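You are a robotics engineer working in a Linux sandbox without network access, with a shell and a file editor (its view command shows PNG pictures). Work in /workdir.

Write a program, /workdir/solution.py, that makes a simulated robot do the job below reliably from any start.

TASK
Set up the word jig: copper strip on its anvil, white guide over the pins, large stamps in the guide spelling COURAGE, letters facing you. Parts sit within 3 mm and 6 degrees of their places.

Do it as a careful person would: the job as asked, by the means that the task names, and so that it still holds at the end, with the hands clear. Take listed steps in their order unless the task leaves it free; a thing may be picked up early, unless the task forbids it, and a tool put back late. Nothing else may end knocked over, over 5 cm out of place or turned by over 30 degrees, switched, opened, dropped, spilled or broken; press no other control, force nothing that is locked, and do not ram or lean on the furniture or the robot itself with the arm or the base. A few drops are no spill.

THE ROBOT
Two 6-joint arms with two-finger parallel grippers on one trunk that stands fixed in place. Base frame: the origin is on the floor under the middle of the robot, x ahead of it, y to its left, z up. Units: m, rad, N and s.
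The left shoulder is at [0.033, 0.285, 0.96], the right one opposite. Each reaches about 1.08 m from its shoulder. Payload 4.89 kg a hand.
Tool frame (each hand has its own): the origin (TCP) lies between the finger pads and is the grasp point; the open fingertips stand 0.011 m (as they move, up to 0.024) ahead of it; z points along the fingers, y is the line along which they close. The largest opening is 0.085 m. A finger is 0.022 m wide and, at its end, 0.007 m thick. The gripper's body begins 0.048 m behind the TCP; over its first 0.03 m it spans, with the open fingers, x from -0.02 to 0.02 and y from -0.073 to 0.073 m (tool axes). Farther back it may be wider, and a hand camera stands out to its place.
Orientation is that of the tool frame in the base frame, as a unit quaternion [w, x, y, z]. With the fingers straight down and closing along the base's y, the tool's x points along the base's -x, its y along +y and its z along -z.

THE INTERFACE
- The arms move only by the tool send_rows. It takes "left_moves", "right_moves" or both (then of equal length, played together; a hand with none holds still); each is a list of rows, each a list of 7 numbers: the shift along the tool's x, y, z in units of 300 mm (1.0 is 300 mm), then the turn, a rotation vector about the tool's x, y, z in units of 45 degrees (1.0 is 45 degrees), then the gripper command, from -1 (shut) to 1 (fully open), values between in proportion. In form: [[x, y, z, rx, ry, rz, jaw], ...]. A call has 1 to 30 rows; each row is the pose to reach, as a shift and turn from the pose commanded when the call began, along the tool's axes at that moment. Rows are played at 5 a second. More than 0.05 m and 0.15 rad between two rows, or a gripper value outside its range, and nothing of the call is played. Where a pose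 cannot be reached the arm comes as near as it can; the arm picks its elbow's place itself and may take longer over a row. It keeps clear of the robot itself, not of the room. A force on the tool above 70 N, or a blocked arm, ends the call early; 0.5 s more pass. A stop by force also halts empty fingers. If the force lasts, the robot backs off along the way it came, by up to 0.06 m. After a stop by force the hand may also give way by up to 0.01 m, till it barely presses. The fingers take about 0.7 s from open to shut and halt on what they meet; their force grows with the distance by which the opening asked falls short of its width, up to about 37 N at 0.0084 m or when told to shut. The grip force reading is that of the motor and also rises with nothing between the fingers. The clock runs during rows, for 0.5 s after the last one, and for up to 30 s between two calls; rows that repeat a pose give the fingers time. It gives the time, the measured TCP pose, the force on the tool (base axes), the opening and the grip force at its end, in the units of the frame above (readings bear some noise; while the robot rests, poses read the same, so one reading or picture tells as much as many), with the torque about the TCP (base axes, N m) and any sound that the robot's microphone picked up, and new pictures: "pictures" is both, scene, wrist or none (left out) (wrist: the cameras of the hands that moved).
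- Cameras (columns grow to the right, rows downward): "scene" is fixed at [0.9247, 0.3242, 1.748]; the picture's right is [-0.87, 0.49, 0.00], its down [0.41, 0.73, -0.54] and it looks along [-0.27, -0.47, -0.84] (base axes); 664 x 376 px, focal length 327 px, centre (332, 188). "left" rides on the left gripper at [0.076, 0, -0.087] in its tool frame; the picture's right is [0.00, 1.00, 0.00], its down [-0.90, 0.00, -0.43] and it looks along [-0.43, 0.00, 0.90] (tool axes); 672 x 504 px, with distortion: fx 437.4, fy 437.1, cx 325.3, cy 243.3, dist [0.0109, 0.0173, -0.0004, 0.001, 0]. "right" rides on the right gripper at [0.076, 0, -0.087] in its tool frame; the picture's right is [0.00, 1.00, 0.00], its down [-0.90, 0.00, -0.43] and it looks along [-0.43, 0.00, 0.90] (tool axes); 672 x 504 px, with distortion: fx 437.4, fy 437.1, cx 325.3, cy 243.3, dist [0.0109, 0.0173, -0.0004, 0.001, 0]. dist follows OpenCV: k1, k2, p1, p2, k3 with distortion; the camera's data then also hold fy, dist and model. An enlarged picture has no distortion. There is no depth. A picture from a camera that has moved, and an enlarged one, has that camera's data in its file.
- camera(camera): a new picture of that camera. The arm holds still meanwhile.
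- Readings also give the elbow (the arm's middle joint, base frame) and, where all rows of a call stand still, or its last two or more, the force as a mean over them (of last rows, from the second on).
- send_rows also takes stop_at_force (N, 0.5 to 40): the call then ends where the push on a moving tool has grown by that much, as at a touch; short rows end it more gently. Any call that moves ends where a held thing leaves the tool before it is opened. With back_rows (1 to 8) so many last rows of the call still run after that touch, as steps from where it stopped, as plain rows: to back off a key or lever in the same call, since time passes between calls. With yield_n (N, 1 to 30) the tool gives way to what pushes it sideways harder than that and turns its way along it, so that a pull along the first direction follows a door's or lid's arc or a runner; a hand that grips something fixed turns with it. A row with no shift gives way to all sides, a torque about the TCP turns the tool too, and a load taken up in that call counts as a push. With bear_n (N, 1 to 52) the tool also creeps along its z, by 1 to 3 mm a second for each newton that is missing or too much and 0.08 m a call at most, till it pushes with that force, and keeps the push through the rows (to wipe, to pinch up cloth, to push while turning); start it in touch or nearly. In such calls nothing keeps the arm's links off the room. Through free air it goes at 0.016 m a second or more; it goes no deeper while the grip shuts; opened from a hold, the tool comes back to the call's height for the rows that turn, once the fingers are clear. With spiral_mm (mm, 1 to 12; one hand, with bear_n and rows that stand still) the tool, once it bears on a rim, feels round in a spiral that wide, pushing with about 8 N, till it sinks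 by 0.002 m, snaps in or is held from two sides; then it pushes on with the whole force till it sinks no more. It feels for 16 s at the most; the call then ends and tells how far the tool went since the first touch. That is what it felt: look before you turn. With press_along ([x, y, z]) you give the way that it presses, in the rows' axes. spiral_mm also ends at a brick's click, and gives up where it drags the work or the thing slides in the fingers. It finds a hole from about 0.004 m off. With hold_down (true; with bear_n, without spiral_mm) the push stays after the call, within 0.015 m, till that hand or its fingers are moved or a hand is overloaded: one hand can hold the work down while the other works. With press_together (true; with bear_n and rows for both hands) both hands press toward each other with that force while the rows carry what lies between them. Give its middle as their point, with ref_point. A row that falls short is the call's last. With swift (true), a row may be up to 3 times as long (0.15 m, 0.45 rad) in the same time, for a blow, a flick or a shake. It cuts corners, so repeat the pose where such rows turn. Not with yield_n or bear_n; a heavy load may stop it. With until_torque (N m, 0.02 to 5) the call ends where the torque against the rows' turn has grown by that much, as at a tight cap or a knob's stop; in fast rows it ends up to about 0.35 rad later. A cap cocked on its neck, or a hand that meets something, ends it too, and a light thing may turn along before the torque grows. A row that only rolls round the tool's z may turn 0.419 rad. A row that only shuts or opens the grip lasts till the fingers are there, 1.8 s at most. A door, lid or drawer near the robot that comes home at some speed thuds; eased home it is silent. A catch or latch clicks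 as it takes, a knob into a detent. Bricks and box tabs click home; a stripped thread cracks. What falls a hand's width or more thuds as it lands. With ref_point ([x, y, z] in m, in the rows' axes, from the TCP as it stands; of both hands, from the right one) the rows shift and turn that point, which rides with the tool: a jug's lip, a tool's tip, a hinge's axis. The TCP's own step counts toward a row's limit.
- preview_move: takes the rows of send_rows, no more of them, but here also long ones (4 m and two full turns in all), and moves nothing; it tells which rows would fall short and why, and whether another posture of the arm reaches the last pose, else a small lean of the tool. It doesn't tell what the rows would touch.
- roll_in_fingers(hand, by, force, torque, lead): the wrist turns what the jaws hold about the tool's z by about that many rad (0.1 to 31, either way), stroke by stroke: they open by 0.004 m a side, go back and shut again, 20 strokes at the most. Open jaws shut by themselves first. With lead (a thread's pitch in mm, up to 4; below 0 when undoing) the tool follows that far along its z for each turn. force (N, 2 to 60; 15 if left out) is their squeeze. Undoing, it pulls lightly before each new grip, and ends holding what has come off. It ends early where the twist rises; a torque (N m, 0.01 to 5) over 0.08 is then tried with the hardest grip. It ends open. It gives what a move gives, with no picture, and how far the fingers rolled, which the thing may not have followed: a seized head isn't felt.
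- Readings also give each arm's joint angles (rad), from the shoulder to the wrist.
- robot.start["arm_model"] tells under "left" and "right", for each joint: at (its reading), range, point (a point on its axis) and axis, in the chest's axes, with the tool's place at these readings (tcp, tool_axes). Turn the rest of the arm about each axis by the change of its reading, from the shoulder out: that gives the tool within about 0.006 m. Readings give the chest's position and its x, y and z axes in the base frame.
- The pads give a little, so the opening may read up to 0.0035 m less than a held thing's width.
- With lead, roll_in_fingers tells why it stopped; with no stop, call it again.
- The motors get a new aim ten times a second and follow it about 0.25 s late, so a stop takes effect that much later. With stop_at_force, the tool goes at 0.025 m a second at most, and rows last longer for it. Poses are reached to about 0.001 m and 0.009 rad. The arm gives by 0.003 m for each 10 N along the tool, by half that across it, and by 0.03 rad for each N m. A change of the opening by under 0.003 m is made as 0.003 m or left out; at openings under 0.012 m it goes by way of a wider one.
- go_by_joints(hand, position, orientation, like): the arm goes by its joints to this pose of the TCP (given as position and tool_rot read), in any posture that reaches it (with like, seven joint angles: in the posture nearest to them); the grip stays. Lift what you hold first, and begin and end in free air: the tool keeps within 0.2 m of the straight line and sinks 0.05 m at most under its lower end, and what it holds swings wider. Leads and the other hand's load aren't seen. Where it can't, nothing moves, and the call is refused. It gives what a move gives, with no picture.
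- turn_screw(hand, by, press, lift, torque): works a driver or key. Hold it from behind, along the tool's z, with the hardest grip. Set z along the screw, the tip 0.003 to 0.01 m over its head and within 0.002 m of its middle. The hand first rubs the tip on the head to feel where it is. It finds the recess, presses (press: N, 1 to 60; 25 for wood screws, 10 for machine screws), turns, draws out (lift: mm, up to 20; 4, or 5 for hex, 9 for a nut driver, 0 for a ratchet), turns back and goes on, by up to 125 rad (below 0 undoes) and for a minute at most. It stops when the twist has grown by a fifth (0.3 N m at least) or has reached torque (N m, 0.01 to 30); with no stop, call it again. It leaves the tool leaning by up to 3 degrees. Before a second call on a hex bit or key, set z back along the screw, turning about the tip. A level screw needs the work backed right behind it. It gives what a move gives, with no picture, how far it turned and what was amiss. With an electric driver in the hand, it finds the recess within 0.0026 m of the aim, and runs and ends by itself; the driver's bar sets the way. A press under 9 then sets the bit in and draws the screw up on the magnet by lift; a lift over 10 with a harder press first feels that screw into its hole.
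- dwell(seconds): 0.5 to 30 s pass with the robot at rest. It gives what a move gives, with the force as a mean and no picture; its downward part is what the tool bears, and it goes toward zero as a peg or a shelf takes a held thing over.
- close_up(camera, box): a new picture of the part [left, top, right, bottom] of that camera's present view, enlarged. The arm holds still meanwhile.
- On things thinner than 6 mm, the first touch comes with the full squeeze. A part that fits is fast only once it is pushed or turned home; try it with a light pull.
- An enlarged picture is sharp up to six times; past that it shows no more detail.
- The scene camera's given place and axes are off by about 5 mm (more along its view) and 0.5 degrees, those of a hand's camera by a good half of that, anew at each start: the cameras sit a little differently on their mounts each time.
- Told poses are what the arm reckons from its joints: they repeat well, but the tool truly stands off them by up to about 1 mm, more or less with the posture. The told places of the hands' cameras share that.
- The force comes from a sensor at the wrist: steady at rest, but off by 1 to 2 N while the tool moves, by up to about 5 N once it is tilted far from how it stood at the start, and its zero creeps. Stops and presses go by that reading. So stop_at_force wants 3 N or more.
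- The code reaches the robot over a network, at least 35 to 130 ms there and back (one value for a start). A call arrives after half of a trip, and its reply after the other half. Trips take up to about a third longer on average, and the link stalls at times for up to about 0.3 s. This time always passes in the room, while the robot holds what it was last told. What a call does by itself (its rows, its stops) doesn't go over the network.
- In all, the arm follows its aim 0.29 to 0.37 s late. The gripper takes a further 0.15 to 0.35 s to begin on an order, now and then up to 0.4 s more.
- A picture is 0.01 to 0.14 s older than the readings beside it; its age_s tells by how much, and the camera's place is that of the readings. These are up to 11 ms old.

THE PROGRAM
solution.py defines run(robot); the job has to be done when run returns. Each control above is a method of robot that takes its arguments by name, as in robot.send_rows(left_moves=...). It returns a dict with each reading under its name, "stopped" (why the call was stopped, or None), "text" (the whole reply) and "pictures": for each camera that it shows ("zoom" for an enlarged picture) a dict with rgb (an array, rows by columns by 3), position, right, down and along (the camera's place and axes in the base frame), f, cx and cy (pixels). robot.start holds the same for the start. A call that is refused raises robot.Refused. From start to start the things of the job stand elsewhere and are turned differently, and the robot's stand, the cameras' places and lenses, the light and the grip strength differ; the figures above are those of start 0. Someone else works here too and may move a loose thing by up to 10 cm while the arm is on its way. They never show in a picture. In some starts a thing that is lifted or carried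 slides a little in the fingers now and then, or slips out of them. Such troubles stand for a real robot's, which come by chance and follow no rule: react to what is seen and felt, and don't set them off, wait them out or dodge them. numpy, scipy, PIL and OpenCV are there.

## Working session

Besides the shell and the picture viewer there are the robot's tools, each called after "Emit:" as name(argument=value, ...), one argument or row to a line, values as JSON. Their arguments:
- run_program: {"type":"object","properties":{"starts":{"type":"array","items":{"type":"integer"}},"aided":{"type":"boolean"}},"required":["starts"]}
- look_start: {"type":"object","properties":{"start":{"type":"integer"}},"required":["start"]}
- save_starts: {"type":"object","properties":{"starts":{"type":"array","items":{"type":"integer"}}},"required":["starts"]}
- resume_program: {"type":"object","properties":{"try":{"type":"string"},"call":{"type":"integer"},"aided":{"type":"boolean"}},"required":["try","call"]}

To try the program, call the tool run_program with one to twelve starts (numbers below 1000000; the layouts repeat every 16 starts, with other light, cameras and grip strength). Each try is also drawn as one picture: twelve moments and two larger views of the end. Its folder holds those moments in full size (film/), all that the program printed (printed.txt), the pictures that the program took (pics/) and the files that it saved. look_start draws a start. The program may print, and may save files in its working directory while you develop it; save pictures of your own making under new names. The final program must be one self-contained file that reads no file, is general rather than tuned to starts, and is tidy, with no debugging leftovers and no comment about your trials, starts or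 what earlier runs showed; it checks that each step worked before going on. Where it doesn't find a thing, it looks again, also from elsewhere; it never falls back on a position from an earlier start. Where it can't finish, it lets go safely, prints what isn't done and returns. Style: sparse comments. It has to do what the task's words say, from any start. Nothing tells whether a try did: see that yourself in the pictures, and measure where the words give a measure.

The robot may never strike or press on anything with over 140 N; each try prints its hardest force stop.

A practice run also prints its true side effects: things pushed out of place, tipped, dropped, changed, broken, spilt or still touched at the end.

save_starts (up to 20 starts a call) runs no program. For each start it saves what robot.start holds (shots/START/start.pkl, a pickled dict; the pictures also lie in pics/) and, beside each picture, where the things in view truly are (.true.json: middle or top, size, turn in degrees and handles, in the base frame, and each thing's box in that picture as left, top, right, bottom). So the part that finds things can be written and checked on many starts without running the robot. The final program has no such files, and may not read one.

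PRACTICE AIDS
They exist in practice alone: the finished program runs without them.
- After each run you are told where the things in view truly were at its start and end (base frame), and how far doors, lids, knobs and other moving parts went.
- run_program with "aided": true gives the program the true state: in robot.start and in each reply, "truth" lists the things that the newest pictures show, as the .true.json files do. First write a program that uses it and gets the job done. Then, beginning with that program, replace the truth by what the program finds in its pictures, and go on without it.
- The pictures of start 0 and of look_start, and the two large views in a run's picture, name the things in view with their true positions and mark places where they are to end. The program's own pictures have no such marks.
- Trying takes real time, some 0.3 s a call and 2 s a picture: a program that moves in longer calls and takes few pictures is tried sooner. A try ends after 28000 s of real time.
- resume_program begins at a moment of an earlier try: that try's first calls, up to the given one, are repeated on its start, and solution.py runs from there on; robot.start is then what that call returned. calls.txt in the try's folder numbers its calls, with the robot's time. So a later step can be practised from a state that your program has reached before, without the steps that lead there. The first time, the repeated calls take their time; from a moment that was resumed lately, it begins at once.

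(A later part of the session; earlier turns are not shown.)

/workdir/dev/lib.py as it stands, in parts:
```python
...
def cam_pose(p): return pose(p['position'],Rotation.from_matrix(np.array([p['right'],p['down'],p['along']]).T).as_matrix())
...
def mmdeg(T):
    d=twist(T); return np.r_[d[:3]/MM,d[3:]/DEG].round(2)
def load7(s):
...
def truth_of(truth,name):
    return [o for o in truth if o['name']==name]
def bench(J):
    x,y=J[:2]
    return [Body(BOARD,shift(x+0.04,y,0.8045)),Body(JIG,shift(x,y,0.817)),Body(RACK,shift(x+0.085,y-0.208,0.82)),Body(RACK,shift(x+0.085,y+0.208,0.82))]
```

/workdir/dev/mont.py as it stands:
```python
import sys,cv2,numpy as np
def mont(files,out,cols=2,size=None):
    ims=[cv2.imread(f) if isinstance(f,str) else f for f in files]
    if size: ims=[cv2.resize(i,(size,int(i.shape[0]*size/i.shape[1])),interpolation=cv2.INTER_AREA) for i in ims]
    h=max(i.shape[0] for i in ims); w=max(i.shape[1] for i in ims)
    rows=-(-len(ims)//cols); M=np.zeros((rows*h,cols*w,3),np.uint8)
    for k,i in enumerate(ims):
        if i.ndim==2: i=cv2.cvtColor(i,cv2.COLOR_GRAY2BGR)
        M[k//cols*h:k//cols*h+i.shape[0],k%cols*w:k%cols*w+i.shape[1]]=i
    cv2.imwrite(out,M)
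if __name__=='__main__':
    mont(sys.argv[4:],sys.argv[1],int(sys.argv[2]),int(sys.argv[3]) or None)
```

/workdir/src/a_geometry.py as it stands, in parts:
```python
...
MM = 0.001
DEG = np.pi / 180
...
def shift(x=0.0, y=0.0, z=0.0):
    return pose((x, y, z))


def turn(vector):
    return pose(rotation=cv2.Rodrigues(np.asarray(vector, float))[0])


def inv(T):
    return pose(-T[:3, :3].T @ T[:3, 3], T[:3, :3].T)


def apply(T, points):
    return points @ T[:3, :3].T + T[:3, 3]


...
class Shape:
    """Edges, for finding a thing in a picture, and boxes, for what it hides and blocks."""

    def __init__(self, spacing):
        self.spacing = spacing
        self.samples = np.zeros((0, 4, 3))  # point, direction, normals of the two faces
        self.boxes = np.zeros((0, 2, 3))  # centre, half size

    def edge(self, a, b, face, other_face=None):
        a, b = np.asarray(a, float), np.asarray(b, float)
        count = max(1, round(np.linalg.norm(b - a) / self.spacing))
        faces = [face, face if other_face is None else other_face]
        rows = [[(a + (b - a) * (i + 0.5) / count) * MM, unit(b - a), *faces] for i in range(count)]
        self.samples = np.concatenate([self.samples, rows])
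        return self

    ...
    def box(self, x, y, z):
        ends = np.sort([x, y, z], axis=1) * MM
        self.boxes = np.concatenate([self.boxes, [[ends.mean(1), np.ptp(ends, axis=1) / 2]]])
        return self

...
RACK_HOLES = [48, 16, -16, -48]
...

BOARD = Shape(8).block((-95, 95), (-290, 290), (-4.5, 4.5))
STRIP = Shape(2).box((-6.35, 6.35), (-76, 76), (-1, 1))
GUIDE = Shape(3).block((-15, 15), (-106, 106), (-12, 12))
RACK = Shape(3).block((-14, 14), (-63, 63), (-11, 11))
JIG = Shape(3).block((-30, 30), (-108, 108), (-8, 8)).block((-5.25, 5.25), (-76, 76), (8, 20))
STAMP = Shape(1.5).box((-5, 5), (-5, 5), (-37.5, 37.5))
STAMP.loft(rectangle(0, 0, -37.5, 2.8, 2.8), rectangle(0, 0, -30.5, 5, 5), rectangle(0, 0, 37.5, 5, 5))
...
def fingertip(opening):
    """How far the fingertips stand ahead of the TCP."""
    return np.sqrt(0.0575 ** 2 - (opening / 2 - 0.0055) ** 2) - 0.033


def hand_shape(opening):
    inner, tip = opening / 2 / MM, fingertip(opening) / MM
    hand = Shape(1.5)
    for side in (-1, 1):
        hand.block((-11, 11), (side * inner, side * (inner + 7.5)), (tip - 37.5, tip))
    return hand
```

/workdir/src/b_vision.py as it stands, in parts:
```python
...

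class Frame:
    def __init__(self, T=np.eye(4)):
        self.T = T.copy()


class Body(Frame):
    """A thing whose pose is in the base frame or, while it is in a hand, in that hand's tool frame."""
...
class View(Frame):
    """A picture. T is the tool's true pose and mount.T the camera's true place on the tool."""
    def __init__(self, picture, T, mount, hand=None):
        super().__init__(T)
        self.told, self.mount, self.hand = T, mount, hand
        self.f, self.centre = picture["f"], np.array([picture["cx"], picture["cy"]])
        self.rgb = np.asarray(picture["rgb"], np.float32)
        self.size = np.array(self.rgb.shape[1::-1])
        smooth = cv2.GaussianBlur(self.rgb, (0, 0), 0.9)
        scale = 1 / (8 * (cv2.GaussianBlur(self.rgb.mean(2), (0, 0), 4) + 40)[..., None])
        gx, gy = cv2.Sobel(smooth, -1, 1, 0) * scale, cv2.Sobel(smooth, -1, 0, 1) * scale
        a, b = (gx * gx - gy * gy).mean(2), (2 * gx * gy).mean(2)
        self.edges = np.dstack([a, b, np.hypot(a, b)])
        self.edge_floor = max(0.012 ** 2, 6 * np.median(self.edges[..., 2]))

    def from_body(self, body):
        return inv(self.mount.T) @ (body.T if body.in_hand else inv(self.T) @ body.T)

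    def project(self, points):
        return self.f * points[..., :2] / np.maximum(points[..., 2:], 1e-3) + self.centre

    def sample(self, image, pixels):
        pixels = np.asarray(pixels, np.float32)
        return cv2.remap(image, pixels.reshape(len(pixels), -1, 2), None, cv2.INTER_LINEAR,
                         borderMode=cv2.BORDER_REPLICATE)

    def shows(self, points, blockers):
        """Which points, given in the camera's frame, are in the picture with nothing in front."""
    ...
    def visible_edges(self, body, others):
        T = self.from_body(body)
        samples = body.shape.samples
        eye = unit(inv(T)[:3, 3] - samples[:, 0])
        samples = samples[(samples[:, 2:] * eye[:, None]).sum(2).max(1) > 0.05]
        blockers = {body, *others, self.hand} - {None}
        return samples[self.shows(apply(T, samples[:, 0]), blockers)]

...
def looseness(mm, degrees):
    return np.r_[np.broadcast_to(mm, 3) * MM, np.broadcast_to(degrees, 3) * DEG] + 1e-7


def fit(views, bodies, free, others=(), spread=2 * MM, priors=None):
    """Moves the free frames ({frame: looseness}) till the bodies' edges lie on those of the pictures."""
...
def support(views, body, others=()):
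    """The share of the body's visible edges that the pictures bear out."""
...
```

View /workdir/tmp/a.png

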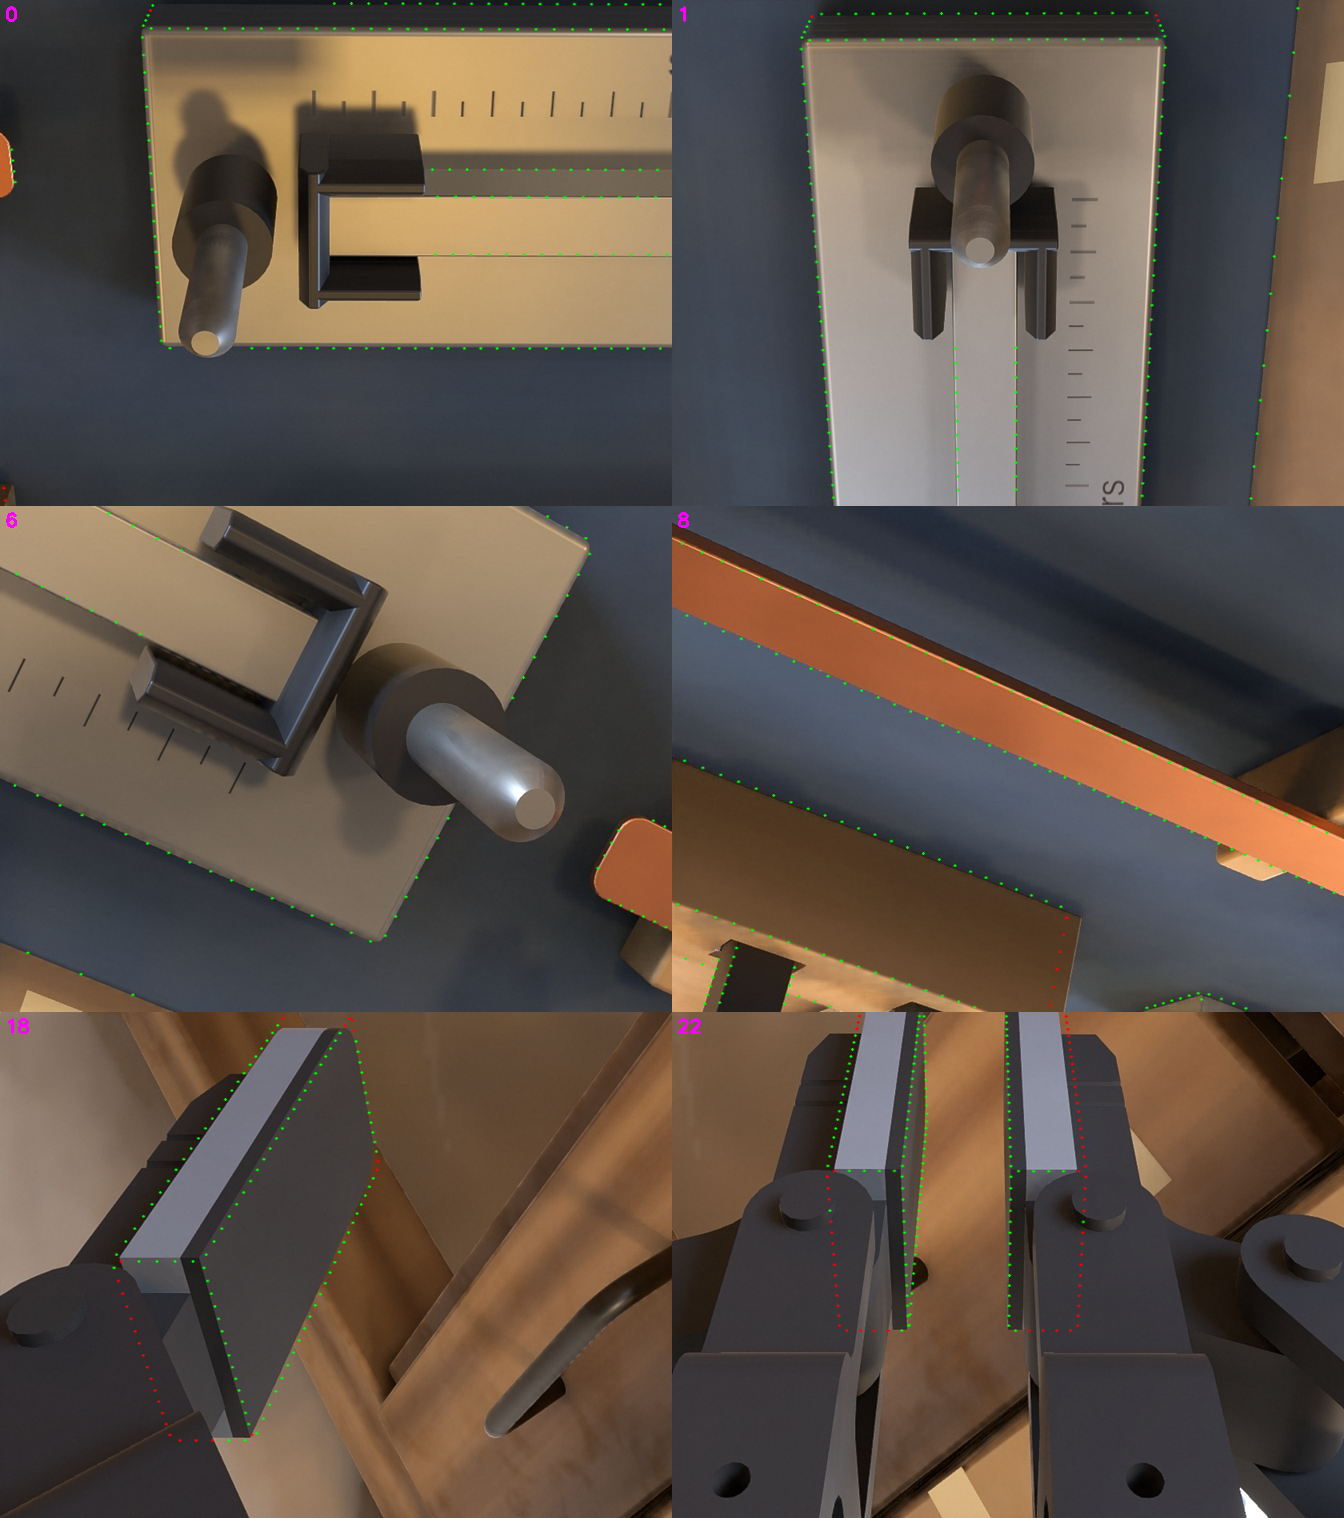

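```bash
cd /workdir && ls runs/006_start1 runs/006_start1/film && python - <<'E'
import cv2,glob,sys
sys.path.insert(0,'dev')
from mont import mont
f=sorted(glob.glob('runs/006_start1/film/*'))
print(cv2.imread(f[0]).shape)
mont([f[2],f[5],f[8],'shots/4/pics/000_scene.png' if glob.glob('shots/4/pics/000_scene.png') else glob.glob('shots/4/pics/*scene.png')[0]],'tmp/a.png',2,700)
E
```

```text
runs/006_start1:
calls.txt
film
film.png
pics
printed.txt
solution.py

runs/006_start1/film:
00_0s.png
01_18s.png
02_32s.png
03_50s.png
04_65s.png
05_83s.png
06_98s.png
07_120s.png
08_134s.png
09_161s.png
10_182s.png
11_208s.png
(400, 640, 3)
```

View /workdir/tmp/a.png

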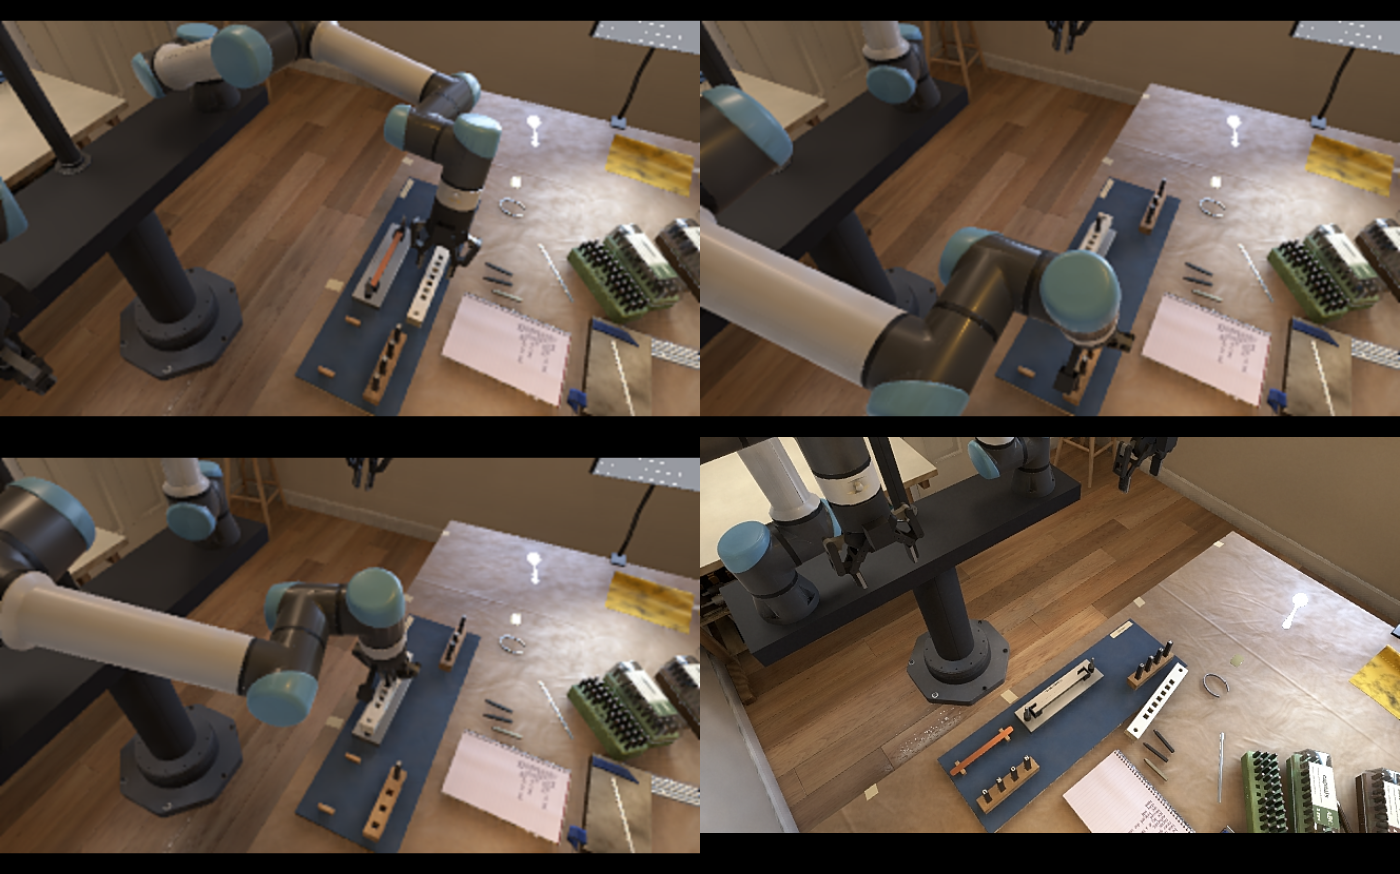

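```bash
cd /workdir && python - <<'E'
import re
s=open('src/a_geometry.py').read()
s=s[:s.index('def hand_shape')]+'''def hand_shape(opening):
    inner, tip = opening / 2 / MM, fingertip(opening) / MM
    heel = tip - 37.5
    hand = Shape(1.5).box((-40, 40), (-45, 45), (-200, -78))
    hand.box((-20, 20), (-55 - 0.45 * inner, 55 + 0.45 * inner), (-78, -50))
    for side in (-1, 1):
        face, rubber, back = side * inner, side * (inner + 1.7), side * (inner + 7)
        for y in (face, rubber, back):
            hand.edge((11, y, heel), (11, y, tip - 3), X)
        hand.edge((11, face, heel), (11, back, heel), X)
        hand.edge((10.2, face, tip - 0.8), (10.2, back, tip - 0.8), X)
        hand.edge((-8, face, tip), (8, face, tip), -side * Y)
        hand.edge((-11, face, heel), (-11, face, tip - 3), -side * Y)
        hand.edge((-11, face, heel), (11, face, heel), -side * Y)
        hand.box((-10.8, 10.8), (face, back), (heel, tip - 0.5))
        hand.box((-8, 8), (back, side * (inner + 14)), (heel, tip - 7))
        hand.box((-20, 20), (side * (inner + 3), side * (inner + 34)), (-60, heel - 4))
    return hand
'''
s=s.replace("(-63, 63), (-11, 11)","(-65, 65), (-11, 11)")
open('src/a_geometry.py','w').write(s)
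E
cat > dev/t3.py <<'E'
from lib import *
for s in (8,0,2,4,5,1):
    views,mounts=load7(s)
    S=np.array(truth_of(views[0].truth,'copper strip')[0]['centre']); J=S[:2]+[0.005,0.208]
    B=bench(J)
    O=[Body(STAMP,shift(J[0]+0.085,J[1]+k*0.208+h*MM,0.8465)) for k in (-1,1) for h in RACK_HOLES]
    for side,m in mounts.items():
        V=[v for v in views if v.side==side and v.tag!='fingers']
        t=time.time(); res=[]
        for d in itertools.product((-6,0,6),repeat=3):
            m.T=m.told@shift(*np.array(d)*MM)
            fit(V[:1],[],{m:looseness(6,0.3)},spread=3*MM,priors={m:m.told})
            res.append((support(V[:1],V[0].hand),m.T))
        res.sort(key=lambda r:-r[0]); m.T=res[0][1]
        fit(V[:2],[],{m:looseness(6,0.3)},spread=1*MM,priors={m:m.told})
        print(s,side,'fingers',mmdeg(inv(m.told)@m.T),[round(r[0],2) for r in res[:9]],round(time.time()-t,1))
        fit(V,B,{m:looseness(6,0.3),**{v:looseness(0.5,0.05) for v in V}},O,spread=2*MM,priors={m:m.told})
        print(s,side,'joint  ',mmdeg(inv(m.told)@m.T),round(support(V[:2],V[0].hand),2),[round(support(V,b,B+O),2) for b in B],[mmdeg(inv(v.told)@v.T)[:3] for v in V])
E
sed -i 's/^np.set_printoptions.*/np.set_printoptions(suppress=True,linewidth=200,precision=2,legacy="1.25")/' dev/lib.py; python dev/t3.py
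```

```text
8 right fingers [ 3.54  1.01 -9.61  0.06  0.14 -0.14] [0.84, 0.84, 0.84, 0.84, 0.84, 0.84, 0.84, 0.84, 0.84] 0.4
8 right joint   [ 3.09  0.85 -9.68 -0.05  0.32 -0.21] 0.86 [0.84, 0.62, 0.74, 0.31] [array([-0.26, -0.6 , -0.33]), array([ 0.06, -0.39, -0.94]), array([-0.34, -0.58, -0.04])]
8 left fingers [ 3.14  0.97 -2.   -0.02 -0.11 -0.09] [0.87, 0.87, 0.87, 0.87, 0.87, 0.87, 0.87, 0.87, 0.87] 0.4
8 left joint   [ 3.15  0.48 -1.98 -0.35 -0.15 -0.18] 0.87 [0.84, 0.55, 0.42, 0.78] [array([-0.18,  0.6 , -0.66]), array([-0.23,  0.67, -1.35]), array([-0.08,  0.72,  0.04])]
0 right fingers [-3.94 -0.11  7.25  0.08 -0.02 -0.15] [0.82, 0.82, 0.82, 0.82, 0.82, 0.82, 0.82, 0.82, 0.82] 0.4
0 right joint   [-4.23 -0.17  7.17 -0.    0.11 -0.18] 0.84 [0.72, 0.64, 0.76, 0.5] [array([-0.12, -0.62, -0.39]), array([-0.17, -0.2 , -0.92]), array([-0.1 , -0.56, -0.06])]
0 left fingers [ 1.33 -1.6  -1.83  0.09 -0.01 -0.05] [0.86, 0.86, 0.86, 0.86, 0.86, 0.86, 0.86, 0.86, 0.86] 0.4
0 left joint   [ 1.36 -1.5  -2.    0.1  -0.04 -0.11] 0.86 [0.78, 0.56, 0.48, 0.78] [array([ 0.22,  0.76, -0.78]), array([-0.14,  0.24, -1.26]), array([-0.13,  0.65,  0.03])]
2 right fingers [0.68 1.95 2.94 0.13 0.03 0.01] [0.84, 0.84, 0.84, 0.84, 0.84, 0.84, 0.84, 0.84, 0.84] 0.4
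2 right joint   [ 0.35  2.03  2.83  0.16  0.16 -0.03] 0.87 [0.78, 0.61, 0.76, 0.45] [array([-0.04, -0.51, -0.17]), array([ 0.27, -0.41, -0.96]), array([ 0.04, -0.45, -0.02])]
2 left fingers [-0.76 -0.33  5.09  0.11  0.05  0.06] [0.89, 0.89, 0.89, 0.89, 0.89, 0.89, 0.89, 0.89, 0.89] 0.4
2 left joint   [-0.81 -0.21  4.94  0.14  0.09  0.07] 0.86 [0.82, 0.59, 0.44, 0.77] [array([ 0.04,  0.64, -0.7 ]), array([-0.18,  0.51, -0.92]), array([-0.18,  0.91,  0.02])]
4 right fingers [ 3.86 -0.81  5.38  0.01  0.01 -0.17] [0.84, 0.84, 0.84, 0.84, 0.84, 0.84, 0.84, 0.84, 0.84] 0.4
4 right joint   [ 3.58 -1.    5.36 -0.15  0.14 -0.19] 0.87 [0.8, 0.58, 0.76, 0.57] [array([-0.35, -0.64, -0.19]), array([-0.33, -0.34, -0.89]), array([-0.17, -0.53, -0.02])]
4 left fingers [ 1.67 -0.74  4.19  0.12  0.08  0.22] [0.86, 0.86, 0.86, 0.86, 0.86, 0.86, 0.86, 0.86, 0.86] 0.4
4 left joint   [ 1.61 -0.66  4.    0.11  0.12  0.22] 0.86 [0.78, 0.56, 0.42, 0.78] [array([-0.18,  0.71, -0.9 ]), array([-0.24,  0.37, -1.4 ]), array([-0.43,  0.86,  0.01])]
5 right fingers [ 1.59  0.4  -0.28  0.06  0.03 -0.08] [0.83, 0.83, 0.83, 0.83, 0.83, 0.83, 0.83, 0.83, 0.83] 0.4
5 right joint   [ 1.69  0.18 -0.28 -0.11 -0.02 -0.03] 0.86 [0.75, 0.64, 0.75, 0.47] [array([-0.54, -1.  , -0.29]), array([ 0.02, -0.94, -0.72]), array([-0.23, -0.77, -0.16])]
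5 left fingers [-1.62  0.8  -0.47  0.14  0.01  0.12] [0.81, 0.81, 0.81, 0.81, 0.81, 0.81, 0.81, 0.81, 0.81] 0.4
5 left joint   [-1.31  0.99 -0.73  0.2  -0.12  0.16] 0.78 [0.74, 0.53, 0.33, 0.72] [array([ 0.18,  0.46, -1.  ]), array([-0.22, -0.16, -1.21]), array([ 0.07,  0.51, -0.01])]
1 right fingers [-0.41  0.06 -2.68  0.09 -0.08 -0.01] [0.85, 0.85, 0.85, 0.85, 0.85, 0.85, 0.85, 0.85, 0.85] 0.4
1 right joint   [-0.47  0.18 -2.81  0.12 -0.03  0.07] 0.87 [0.83, 0.6, 0.77, 0.48] [array([-0.28, -0.82, -0.52]), array([-0.23, -0.19, -0.89]), array([-0.45, -0.7 , -0.08])]
1 left fingers [ 0.88 -0.01 -2.78  0.06 -0.02 -0.28] [0.83, 0.83, 0.83, 0.83, 0.83, 0.83, 0.83, 0.83, 0.83] 0.4
1 left joint   [ 0.73 -0.01 -2.92  0.01  0.   -0.41] 0.81 [0.82, 0.52, 0.4, 0.75] [array([-0.05,  0.69, -0.75]), array([-0.25,  0.11, -1.  ]), array([-0.04,  0.61, -0.07])]
```

```bash
cd /workdir && python - <<'E'
s=open('src/b_vision.py').read()
old=s[s.index("        smooth = cv2.GaussianBlur(self.rgb"):s.index("    def from_body")]
s=s.replace(old,'''        self.edges = edge_field(self.rgb)
        self.edge_floor = max(EDGE_FLOOR, 6 * np.median(self.edges[..., 2]))

''')
s=s.replace('''class Frame:
''','''EDGE_FLOOR = 0.012 ** 2


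def edge_field(rgb):
    """Relative contrast per pixel: two channels for twice its direction, one for its energy."""
    smooth = cv2.GaussianBlur(rgb, (0, 0), 0.9)
    scale = 1 / (8 * (cv2.GaussianBlur(rgb.mean(2), (0, 0), 4) + 40)[..., None])
    gx, gy = cv2.Sobel(smooth, -1, 1, 0) * scale, cv2.Sobel(smooth, -1, 0, 1) * scale
    a, b = (gx * gx - gy * gy).mean(2), (2 * gx * gy).mean(2)
    return np.dstack([a, b, np.hypot(a, b)])


class Frame:
''',1)
s+='''

def search(views, shape, rest, height, middle, span, cell, others=()):
    """Likely poses of a thing that lies like `rest` with its top at `height`, best first."""
    half = np.abs(rest[:3, :3]) @ shape.half
    xs, ys = (np.arange(-s - half.max(), s + half.max(), cell) + m for m, s in zip(middle, span))
    grid = np.dstack([*np.meshgrid(xs, ys), np.full((len(ys), len(xs)), height)])
    maps = np.zeros((len(ys), len(xs), 4), np.float32)
    for view in views:
        points = apply(inv(view.T @ view.mount.T), grid)
        coarse = points[::4, ::4]
        seen = view.shows(coarse.reshape(-1, 3), {view.hand, *others} - {None}).reshape(coarse.shape[:2])
        seen = np.kron(seen, np.ones((4, 4)))[:len(ys), :len(xs)]
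        rgb = view.sample(view.rgb, view.project(points))
        edges = edge_field(rgb)
        edges = edges[..., :2] / (edges[..., 2:] + 4 * EDGE_FLOOR)
        maps += np.dstack([edges, shape.colour(*np.moveaxis(rgb + 10, 2, 0)), seen]) * seen[..., None]
    seen = np.minimum(maps[..., 3], 1)
    a, b, colour = (cv2.GaussianBlur(maps[..., i] / np.maximum(maps[..., 3], 1), (0, 0), 0.8) for i in range(3))

    reach = int(np.hypot(*half[:2]) / cell) + 8
    plane = np.dstack(np.meshgrid(*[np.arange(-reach, reach + 1) * cell] * 2))
    top = shape.samples @ rest[:3, :3].T
    top = top[(top[:, 2:, 2].max(1) > 0.9) & (np.abs(top[:, 0, 2] - half[2]) < 3 * MM)]
    best, best_yaw = np.zeros(seen.shape), np.zeros(seen.shape)
    for yaw in np.arange(-90, 90, 3) * DEG:
        spin = turn(Z * yaw)[:2, :2]
        outside = (np.abs(plane @ spin) - half[:2]).max(2)
        means = []
        for area in (outside < 0, (outside > cell) & (outside < 6 * cell)):
            kernel = np.float32(area / area.sum())
            means.append(correlate(colour, kernel) / np.maximum(correlate(seen, kernel), 0.01))
        contrast = np.clip((means[0] - means[1]) / (means[0] + means[1] + 1e-6) / 0.3, -1, 1)
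        columns, rows = np.round(top[:, 0, :2] @ spin.T / cell).astype(int).T + reach
        angle = 2 * (np.arctan2(top[:, 1, 1], top[:, 1, 0]) + yaw)
        lines = 0
        for field, part in ((a, np.cos(angle)), (b, np.sin(angle))):
            kernel = np.zeros(outside.shape, np.float32)
            np.add.at(kernel, (rows, columns), -part / len(top))
            lines = lines + correlate(field, kernel)
        score = np.maximum(lines, 0) * (0.5 + contrast)
        best, best_yaw = np.maximum(best, score), np.where(score > best, yaw, best_yaw)
    found = []
    for _ in range(4):
        i = np.unravel_index(best.argmax(), best.shape)
        found.append((best[i], shift(*grid[i] - Z * half[2]) @ turn(Z * best_yaw[i]) @ rest))
        best[np.linalg.norm(grid - grid[i], axis=2) < 0.5 * half.max()] = 0
    return found


def correlate(image, kernel):
    return cv2.filter2D(image, -1, kernel, borderType=cv2.BORDER_CONSTANT)
'''
open('src/b_vision.py','w').write(s)
s=open('src/a_geometry.py').read()
s=s.replace('''    def __init__(self, spacing):
        self.spacing = spacing
''','''    def __init__(self, spacing, colour=None):
        self.spacing = spacing
        self.colour = colour  # of r, g, b: greater on the thing than around it
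''')
s=s.replace("BOARD = Shape(8)","BOARD = Shape(8, lambda r, g, b: b / r)").replace("STRIP = Shape(2)","STRIP = Shape(2, lambda r, g, b: (r / g) ** 2)").replace("GUIDE = Shape(3)","GUIDE = Shape(3, lambda r, g, b: b)").replace("RACK = Shape(3)","RACK = Shape(3, lambda r, g, b: r / b)").replace("JIG = Shape(3)","JIG = Shape(3, lambda r, g, b: r + g)").replace("STAMP = Shape(1.5)","STAMP = Shape(1.5, lambda r, g, b: 100 / b)")
open('src/a_geometry.py','w').write(s)
E
cat > dev/t4.py <<'E'
from lib import *
for s in range(16):
    st=pickle.load(open(f'shots/{s}/start.pkl','rb')); p=st['pictures']['scene']
    tr=json.load(open(glob.glob(f'shots/{s}/pics/*scene.true.json')[0])); tr=tr if isinstance(tr,list) else tr[list(tr)[0]]
    v=View(p,cam_pose(p),Frame()); t=time.time()
    c=search([v],BOARD,np.eye(4),0.809,(0.75,0),(0.3,0.45),4*MM)
    b=[o for o in tr if o['name']=='blue work board']
    print(s,[round(x[0],2) for x in c],mmdeg(inv(shift(*b[0]['centre'][:2],0.8045))@c[0][1]) if b else mmdeg(c[0][1]),round(time.time()-t,1),p['position'])
E
python dev/t4.py
```

```text
Traceback (most recent call last):
  File "/workdir/dev/t4.py", line 7, in <module>
    b=[o for o in tr if o['name']=='blue work board']
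                  ^^
TypeError: 'float' object is not iterable
```

```bash
cd /workdir && head -c 400 shots/0/pics/*scene.true.json; sed -i "s/tr=tr if isinstance(tr,list) else tr\[list(tr)\[0\]\]/tr=[x for x in tr.values() if isinstance(x,list)][0]/" dev/t4.py; python dev/t4.py
```

```text
{"time_s": 0.0, "things": [{"name": "copper strip", "centre": [0.79, -0.258, 0.822], "size": [0.152, 0.013, 0.002], "yaw": -90.0, "tilt": 0, "foot_top_z": [0.821, 0.823], "box": [270, 178, 292, 213]}, {"name": "stamp guide", "centre": [0.891, -0.084, 0.821], "size": [0.212, 0.03, 0.024], "yaw": 111.0, "tilt": 0, "foot_top_z": [0.809, 0.833], "box": [245, 227, 304, 279]}, {"name": "large letter sta0 [1.02, 0.53, 0.45, 0.29] [840.  -52.  804.5   0.    0.    0. ] 2.0 [0.92 0.32 1.75]
1 [0.9, 0.48, 0.42, 0.24] [-11. -18.   0.   0.   0.   0.] 2.3 [ 0.95 -0.47  1.55]
2 [0.86, 0.52, 0.39, 0.33] [ -1. -10.   0.   0.   0.   0.] 2.4 [ 1.17 -0.19  1.45]
3 [1.12, 0.59, 0.47, 0.29] [840.  -56.  804.5   0.    0.    0. ] 2.5 [0.73 0.55 1.54]
4 [0.95, 0.52, 0.46, 0.37] [780.  -60.  804.5   0.    0.    0. ] 2.4 [ 1.06 -0.36  1.65]
5 [0.89, 0.47, 0.43, 0.31] [  9. -10.   0.   0.   0.   0.] 2.4 [1.23 0.22 1.49]
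6 [0.87, 0.45, 0.41, 0.35] [784.   -8.  804.5   0.    0.    0. ] 2.3 [1.26 0.1  1.53]
7 [1.0, 0.5, 0.47, 0.26] [836.  100.  804.5   0.    0.    0. ] 2.3 [ 0.89 -0.41  1.57]
8 [0.89, 0.48, 0.45, 0.33] [-3. -2.  0.  0.  0.  0.] 2.1 [1.24 0.35 1.38]
9 [0.69, 0.38, 0.26, 0.26] [ 1. -2.  0.  0.  0.  0.] 2.0 [ 0.62 -0.52  1.64]
10 [0.94, 0.53, 0.42, 0.26] [3. 0. 0. 0. 0. 0.] 2.0 [ 1.16 -0.08  1.59]
11 [0.8, 0.45, 0.4, 0.29] [820.   88.  804.5   0.    0.    0. ] 2.0 [ 0.67 -0.59  1.4 ]
12 [0.91, 0.47, 0.44, 0.27] [ 13. -10.   0.   0.   0.   0.] 2.0 [ 0.94 -0.47  1.5 ]
13 [0.99, 0.5, 0.48, 0.26] [ 5. 10.  0.  0.  0.  0.] 2.0 [ 0.85 -0.54  1.58]
14 [0.89, 0.46, 0.42, 0.29] [3. 0. 0. 0. 0. 0.] 2.1 [1.5  0.66 1.57]
15 [0.97, 0.49, 0.46, 0.25] [-17.   0.   0.   0.   0.   0.] 2.3 [1.24 0.22 1.53]
```

```bash
cd /workdir && cat >> src/b_vision.py <<'E'


def best_fit(views, shape, guesses, loose, others=(), spread=3 * MM, in_hand=False):
    """The fit that the pictures bear out best, from several first guesses: (support, pose)."""
    results = []
    for guess in guesses:
        body = Body(shape, guess, in_hand)
        fit(views, [body], {body: loose}, others, spread)
        results.append((support(views, body, others), body.T))
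    return max(results, key=lambda result: result[0])


def glyph(letter):
    canvas = np.zeros((200, 200), np.uint8)
    cv2.putText(canvas, letter, (30, 160), cv2.FONT_HERSHEY_SIMPLEX, 5, 255, 18)
    x, y, w, h = cv2.boundingRect(canvas)
    width = round(w / h * 112 * GLYPH_WIDTH / 2)
    face = np.zeros((160, 160), np.float32)
    face[24:136, 80 - width:80 + width] = cv2.resize(canvas[y:y + h, x:x + w], (2 * width, 112))
    return cv2.GaussianBlur(cv2.resize(face, (40, 40), interpolation=cv2.INTER_AREA), (0, 0), 0.8)[3:-3, 3:-3]


GLYPH_WIDTH = 1.0
GLYPHS = {letter: glyph(letter) for letter in string.ascii_uppercase}


def top_patch(view, stamp):
    steps = (np.arange(44) - 21.5) * 0.25 * MM
    right, down = np.meshgrid(steps, steps)
    points = np.dstack([-down, -right, np.full_like(down, STAMP.half[2])])
    return view.sample(view.rgb, view.project(apply(view.from_body(stamp), points))).mean(2)
E
cat > dev/t5.py <<'E'
from lib import *
def calibrate(V):
    m=V[0].mount; told=m.T; res=[]
    for d in itertools.product((-5,5),repeat=3):
        m.T=told@shift(*np.array(d)*MM)
        fit(V,[],{m:looseness(6,0.3)},spread=3*MM,priors={m:told})
        res.append((np.mean([support([v],v.hand) for v in V]),m.T))
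    m.T=max(res,key=lambda r:r[0])[1]
patches=[]
for s in (8,0,2,4,5,1):
    views,mounts=load7(s)
    S=np.array(truth_of(views[0].truth,'copper strip')[0]['centre']); J=S[:2]+[0.005,0.208]
    for side in mounts: calibrate([v for v in views if v.side==side and v.tag in('wide','mid')])
    V=[v for v in views if v.tag in ('wide','mid')]
    TB=bench(J); t=time.time(); known=[]
    for name,shape,n,cell,tr in (('board',BOARD,1,4,TB[:1]),('jig',JIG,1,2,TB[1:2]),('rack',RACK,2,2,TB[2:])):
        c=search(V,shape,np.eye(4),tr[0].T[2,3]+shape.half[2],J+[0.05,0.01],(0.1,0.29),cell*MM)
        out=[]
        for sc,T in c:
            q,T=best_fit(V,shape,[T],looseness([5,5,3],[0,0,3]),known,spread=4*MM); out.append((round(sc,2),round(q,2)))
            if len(out)<=n: known.append(Body(shape,T)); out.append(min((mmdeg(inv(b.T)@T) for b in tr),key=lambda d:np.abs(d).max())) if 0 else print('   ',name,min((mmdeg(inv(b.T)@T) for b in tr),key=lambda d:np.abs(d).max()))
        print(s,name,out,round(time.time()-t,1))
    fit(V,known,{**{b:looseness([5,5,3],[0,0,3]) for b in known},**{v:looseness(0.6,0.1) for v in V}})
    stamps=[Body(STAMP,r.T@shift(0,h*MM,0.0265)) for r in known[2:] for h in RACK_HOLES]
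    for name,shape,hs,cell in (('copper strip',STRIP,(0.811,0.823),1.5),('stamp guide',GUIDE,(0.827,0.836),2)):
        tr=[o for v in views for o in truth_of(v.truth,name)][0]
        c=sorted([x for h in hs for x in search(V,shape,np.eye(4),h,J+[0.04,0.0],(0.2,0.3),cell*MM,known+stamps)],key=lambda x:-x[0])
        for sc,T in c[:5]:
            q,T=best_fit(V,shape,[T@turn(Y*a*DEG) for a in (0,-20,20)],looseness(5,[5,15,5]),known+stamps)
            print('   ',name,round(sc,2),round(q,2),((T[:3,3]-tr['centre'])/MM).round(1),mmdeg(T)[3:],tr['yaw'],tr['tilt'])
        print(round(time.time()-t,1))
    for v in views:
        if v.tag=='rack':
            fit([v],known,{v:looseness(1,0.1)},stamps)
            for b in stamps:
                if len(v.visible_edges(b,known+stamps))>20:
                    fit([v],[b],{b:looseness([1,1,0.5],[2,2,2])},known+stamps,spread=1*MM); patches.append(top_patch(v,b))
pickle.dump(patches,open('tmp/patches.pkl','wb'))
G=[cv2.copyMakeBorder(GLYPHS[c],5,5,5,5,0) for c in 'NORUACEG']
mont([cv2.resize(p,None,fx=3,fy=3,interpolation=0).astype(np.uint8) for p in G+patches],'tmp/a.png',8)
E
python dev/t5.py
```

```text
    board [-2.34 -0.32 -0.34 -0.   -0.    0.  ]
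8 board [(1.01, 0.42), (0.46, 0.41), (0.43, 0.43), (0.23, 0.3)] 2.0
    jig [-0.51  0.16 -1.58  0.    0.   -0.12]
8 jig [(1.33, 0.49), (0.77, 0.26), (0.69, 0.33), (0.67, 0.3)] 4.3
    rack [-95.77  27.07   1.73  -0.    -0.     0.54]
    rack [-1.76  0.64  1.93 -0.   -0.   -0.14]
8 rack [(0.77, 0.14), (0.68, 0.65), (0.66, 0.69), (0.63, 0.2)] 5.6
    copper strip 0.7 0.81 [ 79.4 419.7 -11.8] [ 1.88 17.46  1.19] -90.0 0
    copper strip 0.68 0.89 [ 91.5 239.4  -6.2] [-1.81  2.07 -1.08] -90.0 0
    copper strip 0.67 0.89 [ 89.9 240.   -3.2] [-2.24  3.12 -1.35] -90.0 0
    copper strip 0.66 0.88 [ 89.4 175.   -2.5] [-0.91  3.36 -0.59] -90.0 0
    copper strip 0.66 0.88 [ 87.5 174.2   1.2] [-1.06  4.54 -0.68] -90.0 0
12.3
    stamp guide 1.1 0.77 [-0.9 -0.1 -0.1] [-0.15 -0.25 -0.17] -90.0 0
    stamp guide 1.07 0.77 [-0.9 -0.1 -0.1] [-0.15 -0.25 -0.17] -90.0 0
    stamp guide 0.66 0.45 [ -0.6 -55.9  -0.3] [-2.71 -0.88 -1.44] -90.0 0
    stamp guide 0.65 0.47 [-0.1 55.3 -1.3] [ 1.55 -0.7   0.74] -90.0 0
    stamp guide 0.62 0.47 [-1.5 55.4  1.2] [ 3.7  -0.53  1.91] -90.0 0
17.6
    board [-2.98 -1.88  2.7  -0.    0.   -0.08]
0 board [(0.97, 0.61), (0.42, 0.56), (0.41, 0.56), (0.22, 0.61)] 1.6
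    jig [-0.08 -0.02 -1.99  0.    0.   -0.11]
0 jig [(1.34, 0.73), (0.74, 0.56), (0.72, 0.56), (0.6, 0.16)] 3.5
    rack [-95.94  23.51   5.74   0.    -0.    -0.83]
    rack [-1.21  0.49  1.04 -0.   -0.   -0.11]
0 rack [(0.79, 0.13), (0.68, 0.61), (0.66, 0.17), (0.64, 0.36)] 4.7
    copper strip 0.69 0.53 [72.3  7.4 -3.7] [ 1.24 50.37  1.46] -90.0 0
    copper strip 0.69 0.74 [ 76.8 417.9  -4.7] [-0.62 17.66 -0.46] -90.0 0
    copper strip 0.66 0.74 [ 77.9 419.4  -6.9] [-1.26 17.37 -0.87] -90.0 0
    copper strip 0.51 0.33 [-46.6   3.9 -16.8] [-4.42 20.58  1.08] -90.0 0
    copper strip 0.5 0.51 [ 94.8 140.    3.1] [ -1.63 -20.25  18.92] -90.0 0
11.3
    stamp guide 1.08 0.76 [-0.2 -0.3  0.1] [-0.01 -0.37 21.31] 111.0 0
    stamp guide 1.03 0.76 [-0.2 -0.3 -0.1] [-0.04 -0.17 21.3 ] 111.0 0
    stamp guide 0.65 0.51 [-20.   50.6  -0. ] [ 0.39 -0.29 21.5 ] 111.0 0
    stamp guide 0.63 0.51 [-20.   50.9  -0.3] [ 0.31 -0.28 21.47] 111.0 0
    stamp guide 0.58 0.51 [ 19.7 -50.5  -0.5] [ 0.6  -0.21 21.6 ] 111.0 0
17.0
    board [ 0.21 -0.55 -1.06 -0.    0.   -0.02]
2 board [(1.03, 0.71), (0.49, 0.43), (0.46, 0.54), (0.23, 0.42)] 2.1
    jig [ 0.32 -0.3  -2.43 -0.    0.   -0.09]
2 jig [(1.34, 0.65), (0.7, 0.46), (0.7, 0.63), (0.69, 0.56)] 4.3
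    rack [-94.29  17.51  -0.4   -0.    -0.    -0.06]
    rack [ 53.8  149.77  -7.92   0.    -0.    -0.35]
2 rack [(0.8, 0.15), (0.71, 0.37), (0.7, 0.71), (0.68, 0.21)] 5.6
    copper strip 0.68 0.75 [ 78.2 419.5  -7.3] [-1.56 18.15 -0.99] -90.0 0
    copper strip 0.63 0.73 [ 73.  413.5   3.9] [ 0.53 20.31  0.39] -90.0 0
    copper strip 0.59 0.74 [ 82.9  -9.8 -17.5] [ 3.07 16.58  1.98] -90.0 0
    copper strip 0.54 0.7 [73.5  4.7  2.1] [ 6.64 20.86  4.58] -90.0 0
    copper strip 0.53 0.95 [ 28.8 175.8  -0.7] [ -1.13 -11.49  -0.28] -90.0 0
12.2
    stamp guide 0.73 0.75 [-0.4 -0.4 -0. ] [  0.08 -18.93   0.67] 91.0 19
    stamp guide 0.68 0.75 [-0.4 -0.4 -0. ] [  0.07 -18.92   0.67] 91.0 19
    stamp guide 0.61 0.36 [ 0.9 61.  13.1] [-1.44 -7.68  0.32] 91.0 19
    stamp guide 0.59 0.36 [-1.7 57.8  2.8] [ 0.37 25.9   0.92] 91.0 19
    stamp guide 0.48 0.38 [  0.8 112.9  12.8] [ 0.55 -7.02 -0.25] 91.0 19
17.7
    board [-0.43 -0.75 -1.56  0.    0.   -0.08]
4 board [(1.05, 0.78), (0.51, 0.55), (0.48, 0.54), (0.25, 0.37)] 2.0
    jig [-0.04 -1.35 -4.33 -0.    0.   -0.07]
4 jig [(1.32, 0.74), (0.66, 0.69), (0.66, 0.69), (0.42, 0.16)] 4.1
    rack [-95.6   11.45  -9.67   0.     0.     2.95]
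    rack [ 44.58 152.87   3.88   0.    -0.     0.04]
4 rack [(0.79, 0.18), (0.72, 0.18), (0.66, 0.65), (0.64, 0.26)] 5.6
    copper strip 0.9 0.83 [-0.7 -0.4 -0.8] [-1.14 -1.45 -0.21] -90.0 0
    copper strip 0.7 0.76 [ 81.4 423.7 -16.3] [-3.11 17.42 -1.91] -90.0 0
    copper strip 0.69 0.66 [ 83.  -10.3 -18.2] [2.85 9.81 1.73] -90.0 0
    copper strip 0.63 0.74 [ 80.4 422.6 -14.1] [-2.65 17.35 -1.64] -90.0 0
    copper strip 0.62 0.67 [72.9  0.8  1.8] [-1.   18.82 -0.73] -90.0 0
12.4
    stamp guide 0.85 0.67 [ 0.2 -0.1 -0.8] [ 0.96 10.47 10.1 ] 100.0 11
    stamp guide 0.67 0.67 [ 0.1 -0.1 -0.8] [ 0.97 10.49 10.11] 100.0 11
    stamp guide 0.46 0.49 [-8.2 54.3 -0.6] [ 0.7  10.4   9.88] 100.0 11
    stamp guide 0.41 0.45 [-137.4 -155.4   -3. ] [-1.51  2.52 -0.51] 100.0 11
    stamp guide 0.4 0.49 [ 10.3 -53.   -3.5] [ 1.17 10.33 10.35] 100.0 11
17.9
    board [-0.43  0.21 -1.27  0.   -0.   -0.07]
5 board [(1.04, 0.51), (0.49, 0.41), (0.46, 0.48), (0.24, 0.33)] 2.0
    jig [-0.75  0.73 -1.17 -0.    0.   -0.21]
5 jig [(1.3, 0.4), (0.68, 0.34), (0.66, 0.34), (0.62, 0.36)] 4.2
    rack [-97.45 -13.27  -8.98  -0.     0.    -1.69]
    rack [ 47.94 149.    -0.61   0.     0.    -0.3 ]
5 rack [(0.73, 0.2), (0.71, 0.19), (0.66, 0.61), (0.63, 0.19)] 5.6
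    copper strip 0.91 0.83 [-0.1  0.2 -1. ] [-1.49 -4.12 -0.16] -90.0 0
    copper strip 0.68 0.72 [ 79.  418.9 -10.9] [ 2.49 17.33  1.73] -90.0 0
    copper strip 0.65 0.54 [-0.6 44.6  1.3] [-1.09  0.78 -0.1 ] -90.0 0
    copper strip 0.62 0.73 [77.6 -3.7 -7.3] [ 1.48 19.23  0.98] -90.0 0
    copper strip 0.62 0.7 [ 73.3 415.    1.3] [ 0.29 19.92  0.26] -90.0 0
12.4
    stamp guide 0.53 0.72 [-0.6  0.2 -0.1] [ -0.37 -25.33   1.87] -88.0 24
    stamp guide 0.52 0.72 [-0.6  0.2  0.1] [ -0.4  -25.32   1.88] -88.0 24
    stamp guide 0.43 0.28 [-0.7 60.7  8.3] [ -2.32 -10.81   1.86] -88.0 24
    stamp guide 0.42 0.31 [-1.5 58.1  4.4] [ -3.65 -16.86   2.2 ] -88.0 24
    stamp guide 0.4 0.6 [ 81.5 166.8  -4.1] [ -1.71 -59.57   0.42] -88.0 24
17.8
    board [-0.11 -0.3  -1.36  0.   -0.    0.  ]
1 board [(1.0, 0.79), (0.46, 0.54), (0.42, 0.53), (0.22, 0.27)] 1.9
    jig [ 0.23 -0.95 -4.3  -0.    0.   -0.  ]
1 jig [(1.33, 0.76), (0.79, 0.27), (0.69, 0.69), (0.68, 0.71)] 3.9
    rack [-92.96 -13.59  -6.23   0.    -0.     0.91]
    rack [-0.67  0.75  0.76 -0.   -0.   -0.09]
1 rack [(0.77, 0.14), (0.69, 0.67), (0.68, 0.12), (0.63, 0.71)] 5.3
    copper strip 1.07 0.84 [-1.1  0.2  3.1] [-2.93  2.91 -0.6 ] -90.0 0
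    copper strip 0.77 0.58 [72.   6.4 -3.1] [ 2.02 51.18  2.41] -90.0 0
    copper strip 0.75 0.55 [-1.1 45.   3. ] [0.34 3.66 0.03] -90.0 0
    copper strip 0.71 0.74 [ 75.  416.3  -1.1] [ 0.19 18.59  0.13] -90.0 0
    copper strip 0.7 0.89 [ 91.6 240.3  -5. ] [-1.11  1.42 -0.66] -90.0 0
12.2
    stamp guide 1.09 0.78 [-0.3 -0.   0.2] [-0.31 -0.35 -0.21] -90.0 0
    stamp guide 1.07 0.78 [-0.3 -0.   0.2] [-0.31 -0.35 -0.21] -90.0 0
    stamp guide 0.65 0.46 [-0.9 55.3  1.6] [ 3.88 -0.72  2.08] -90.0 0
    stamp guide 0.65 0.41 [ 3.7 56.5 -5.1] [-1.39 -2.33 -1.22] -90.0 0
    stamp guide 0.64 0.46 [  3.9 -56.   -6.2] [ 1.93 -1.98  1.15] -90.0 0
17.9
```

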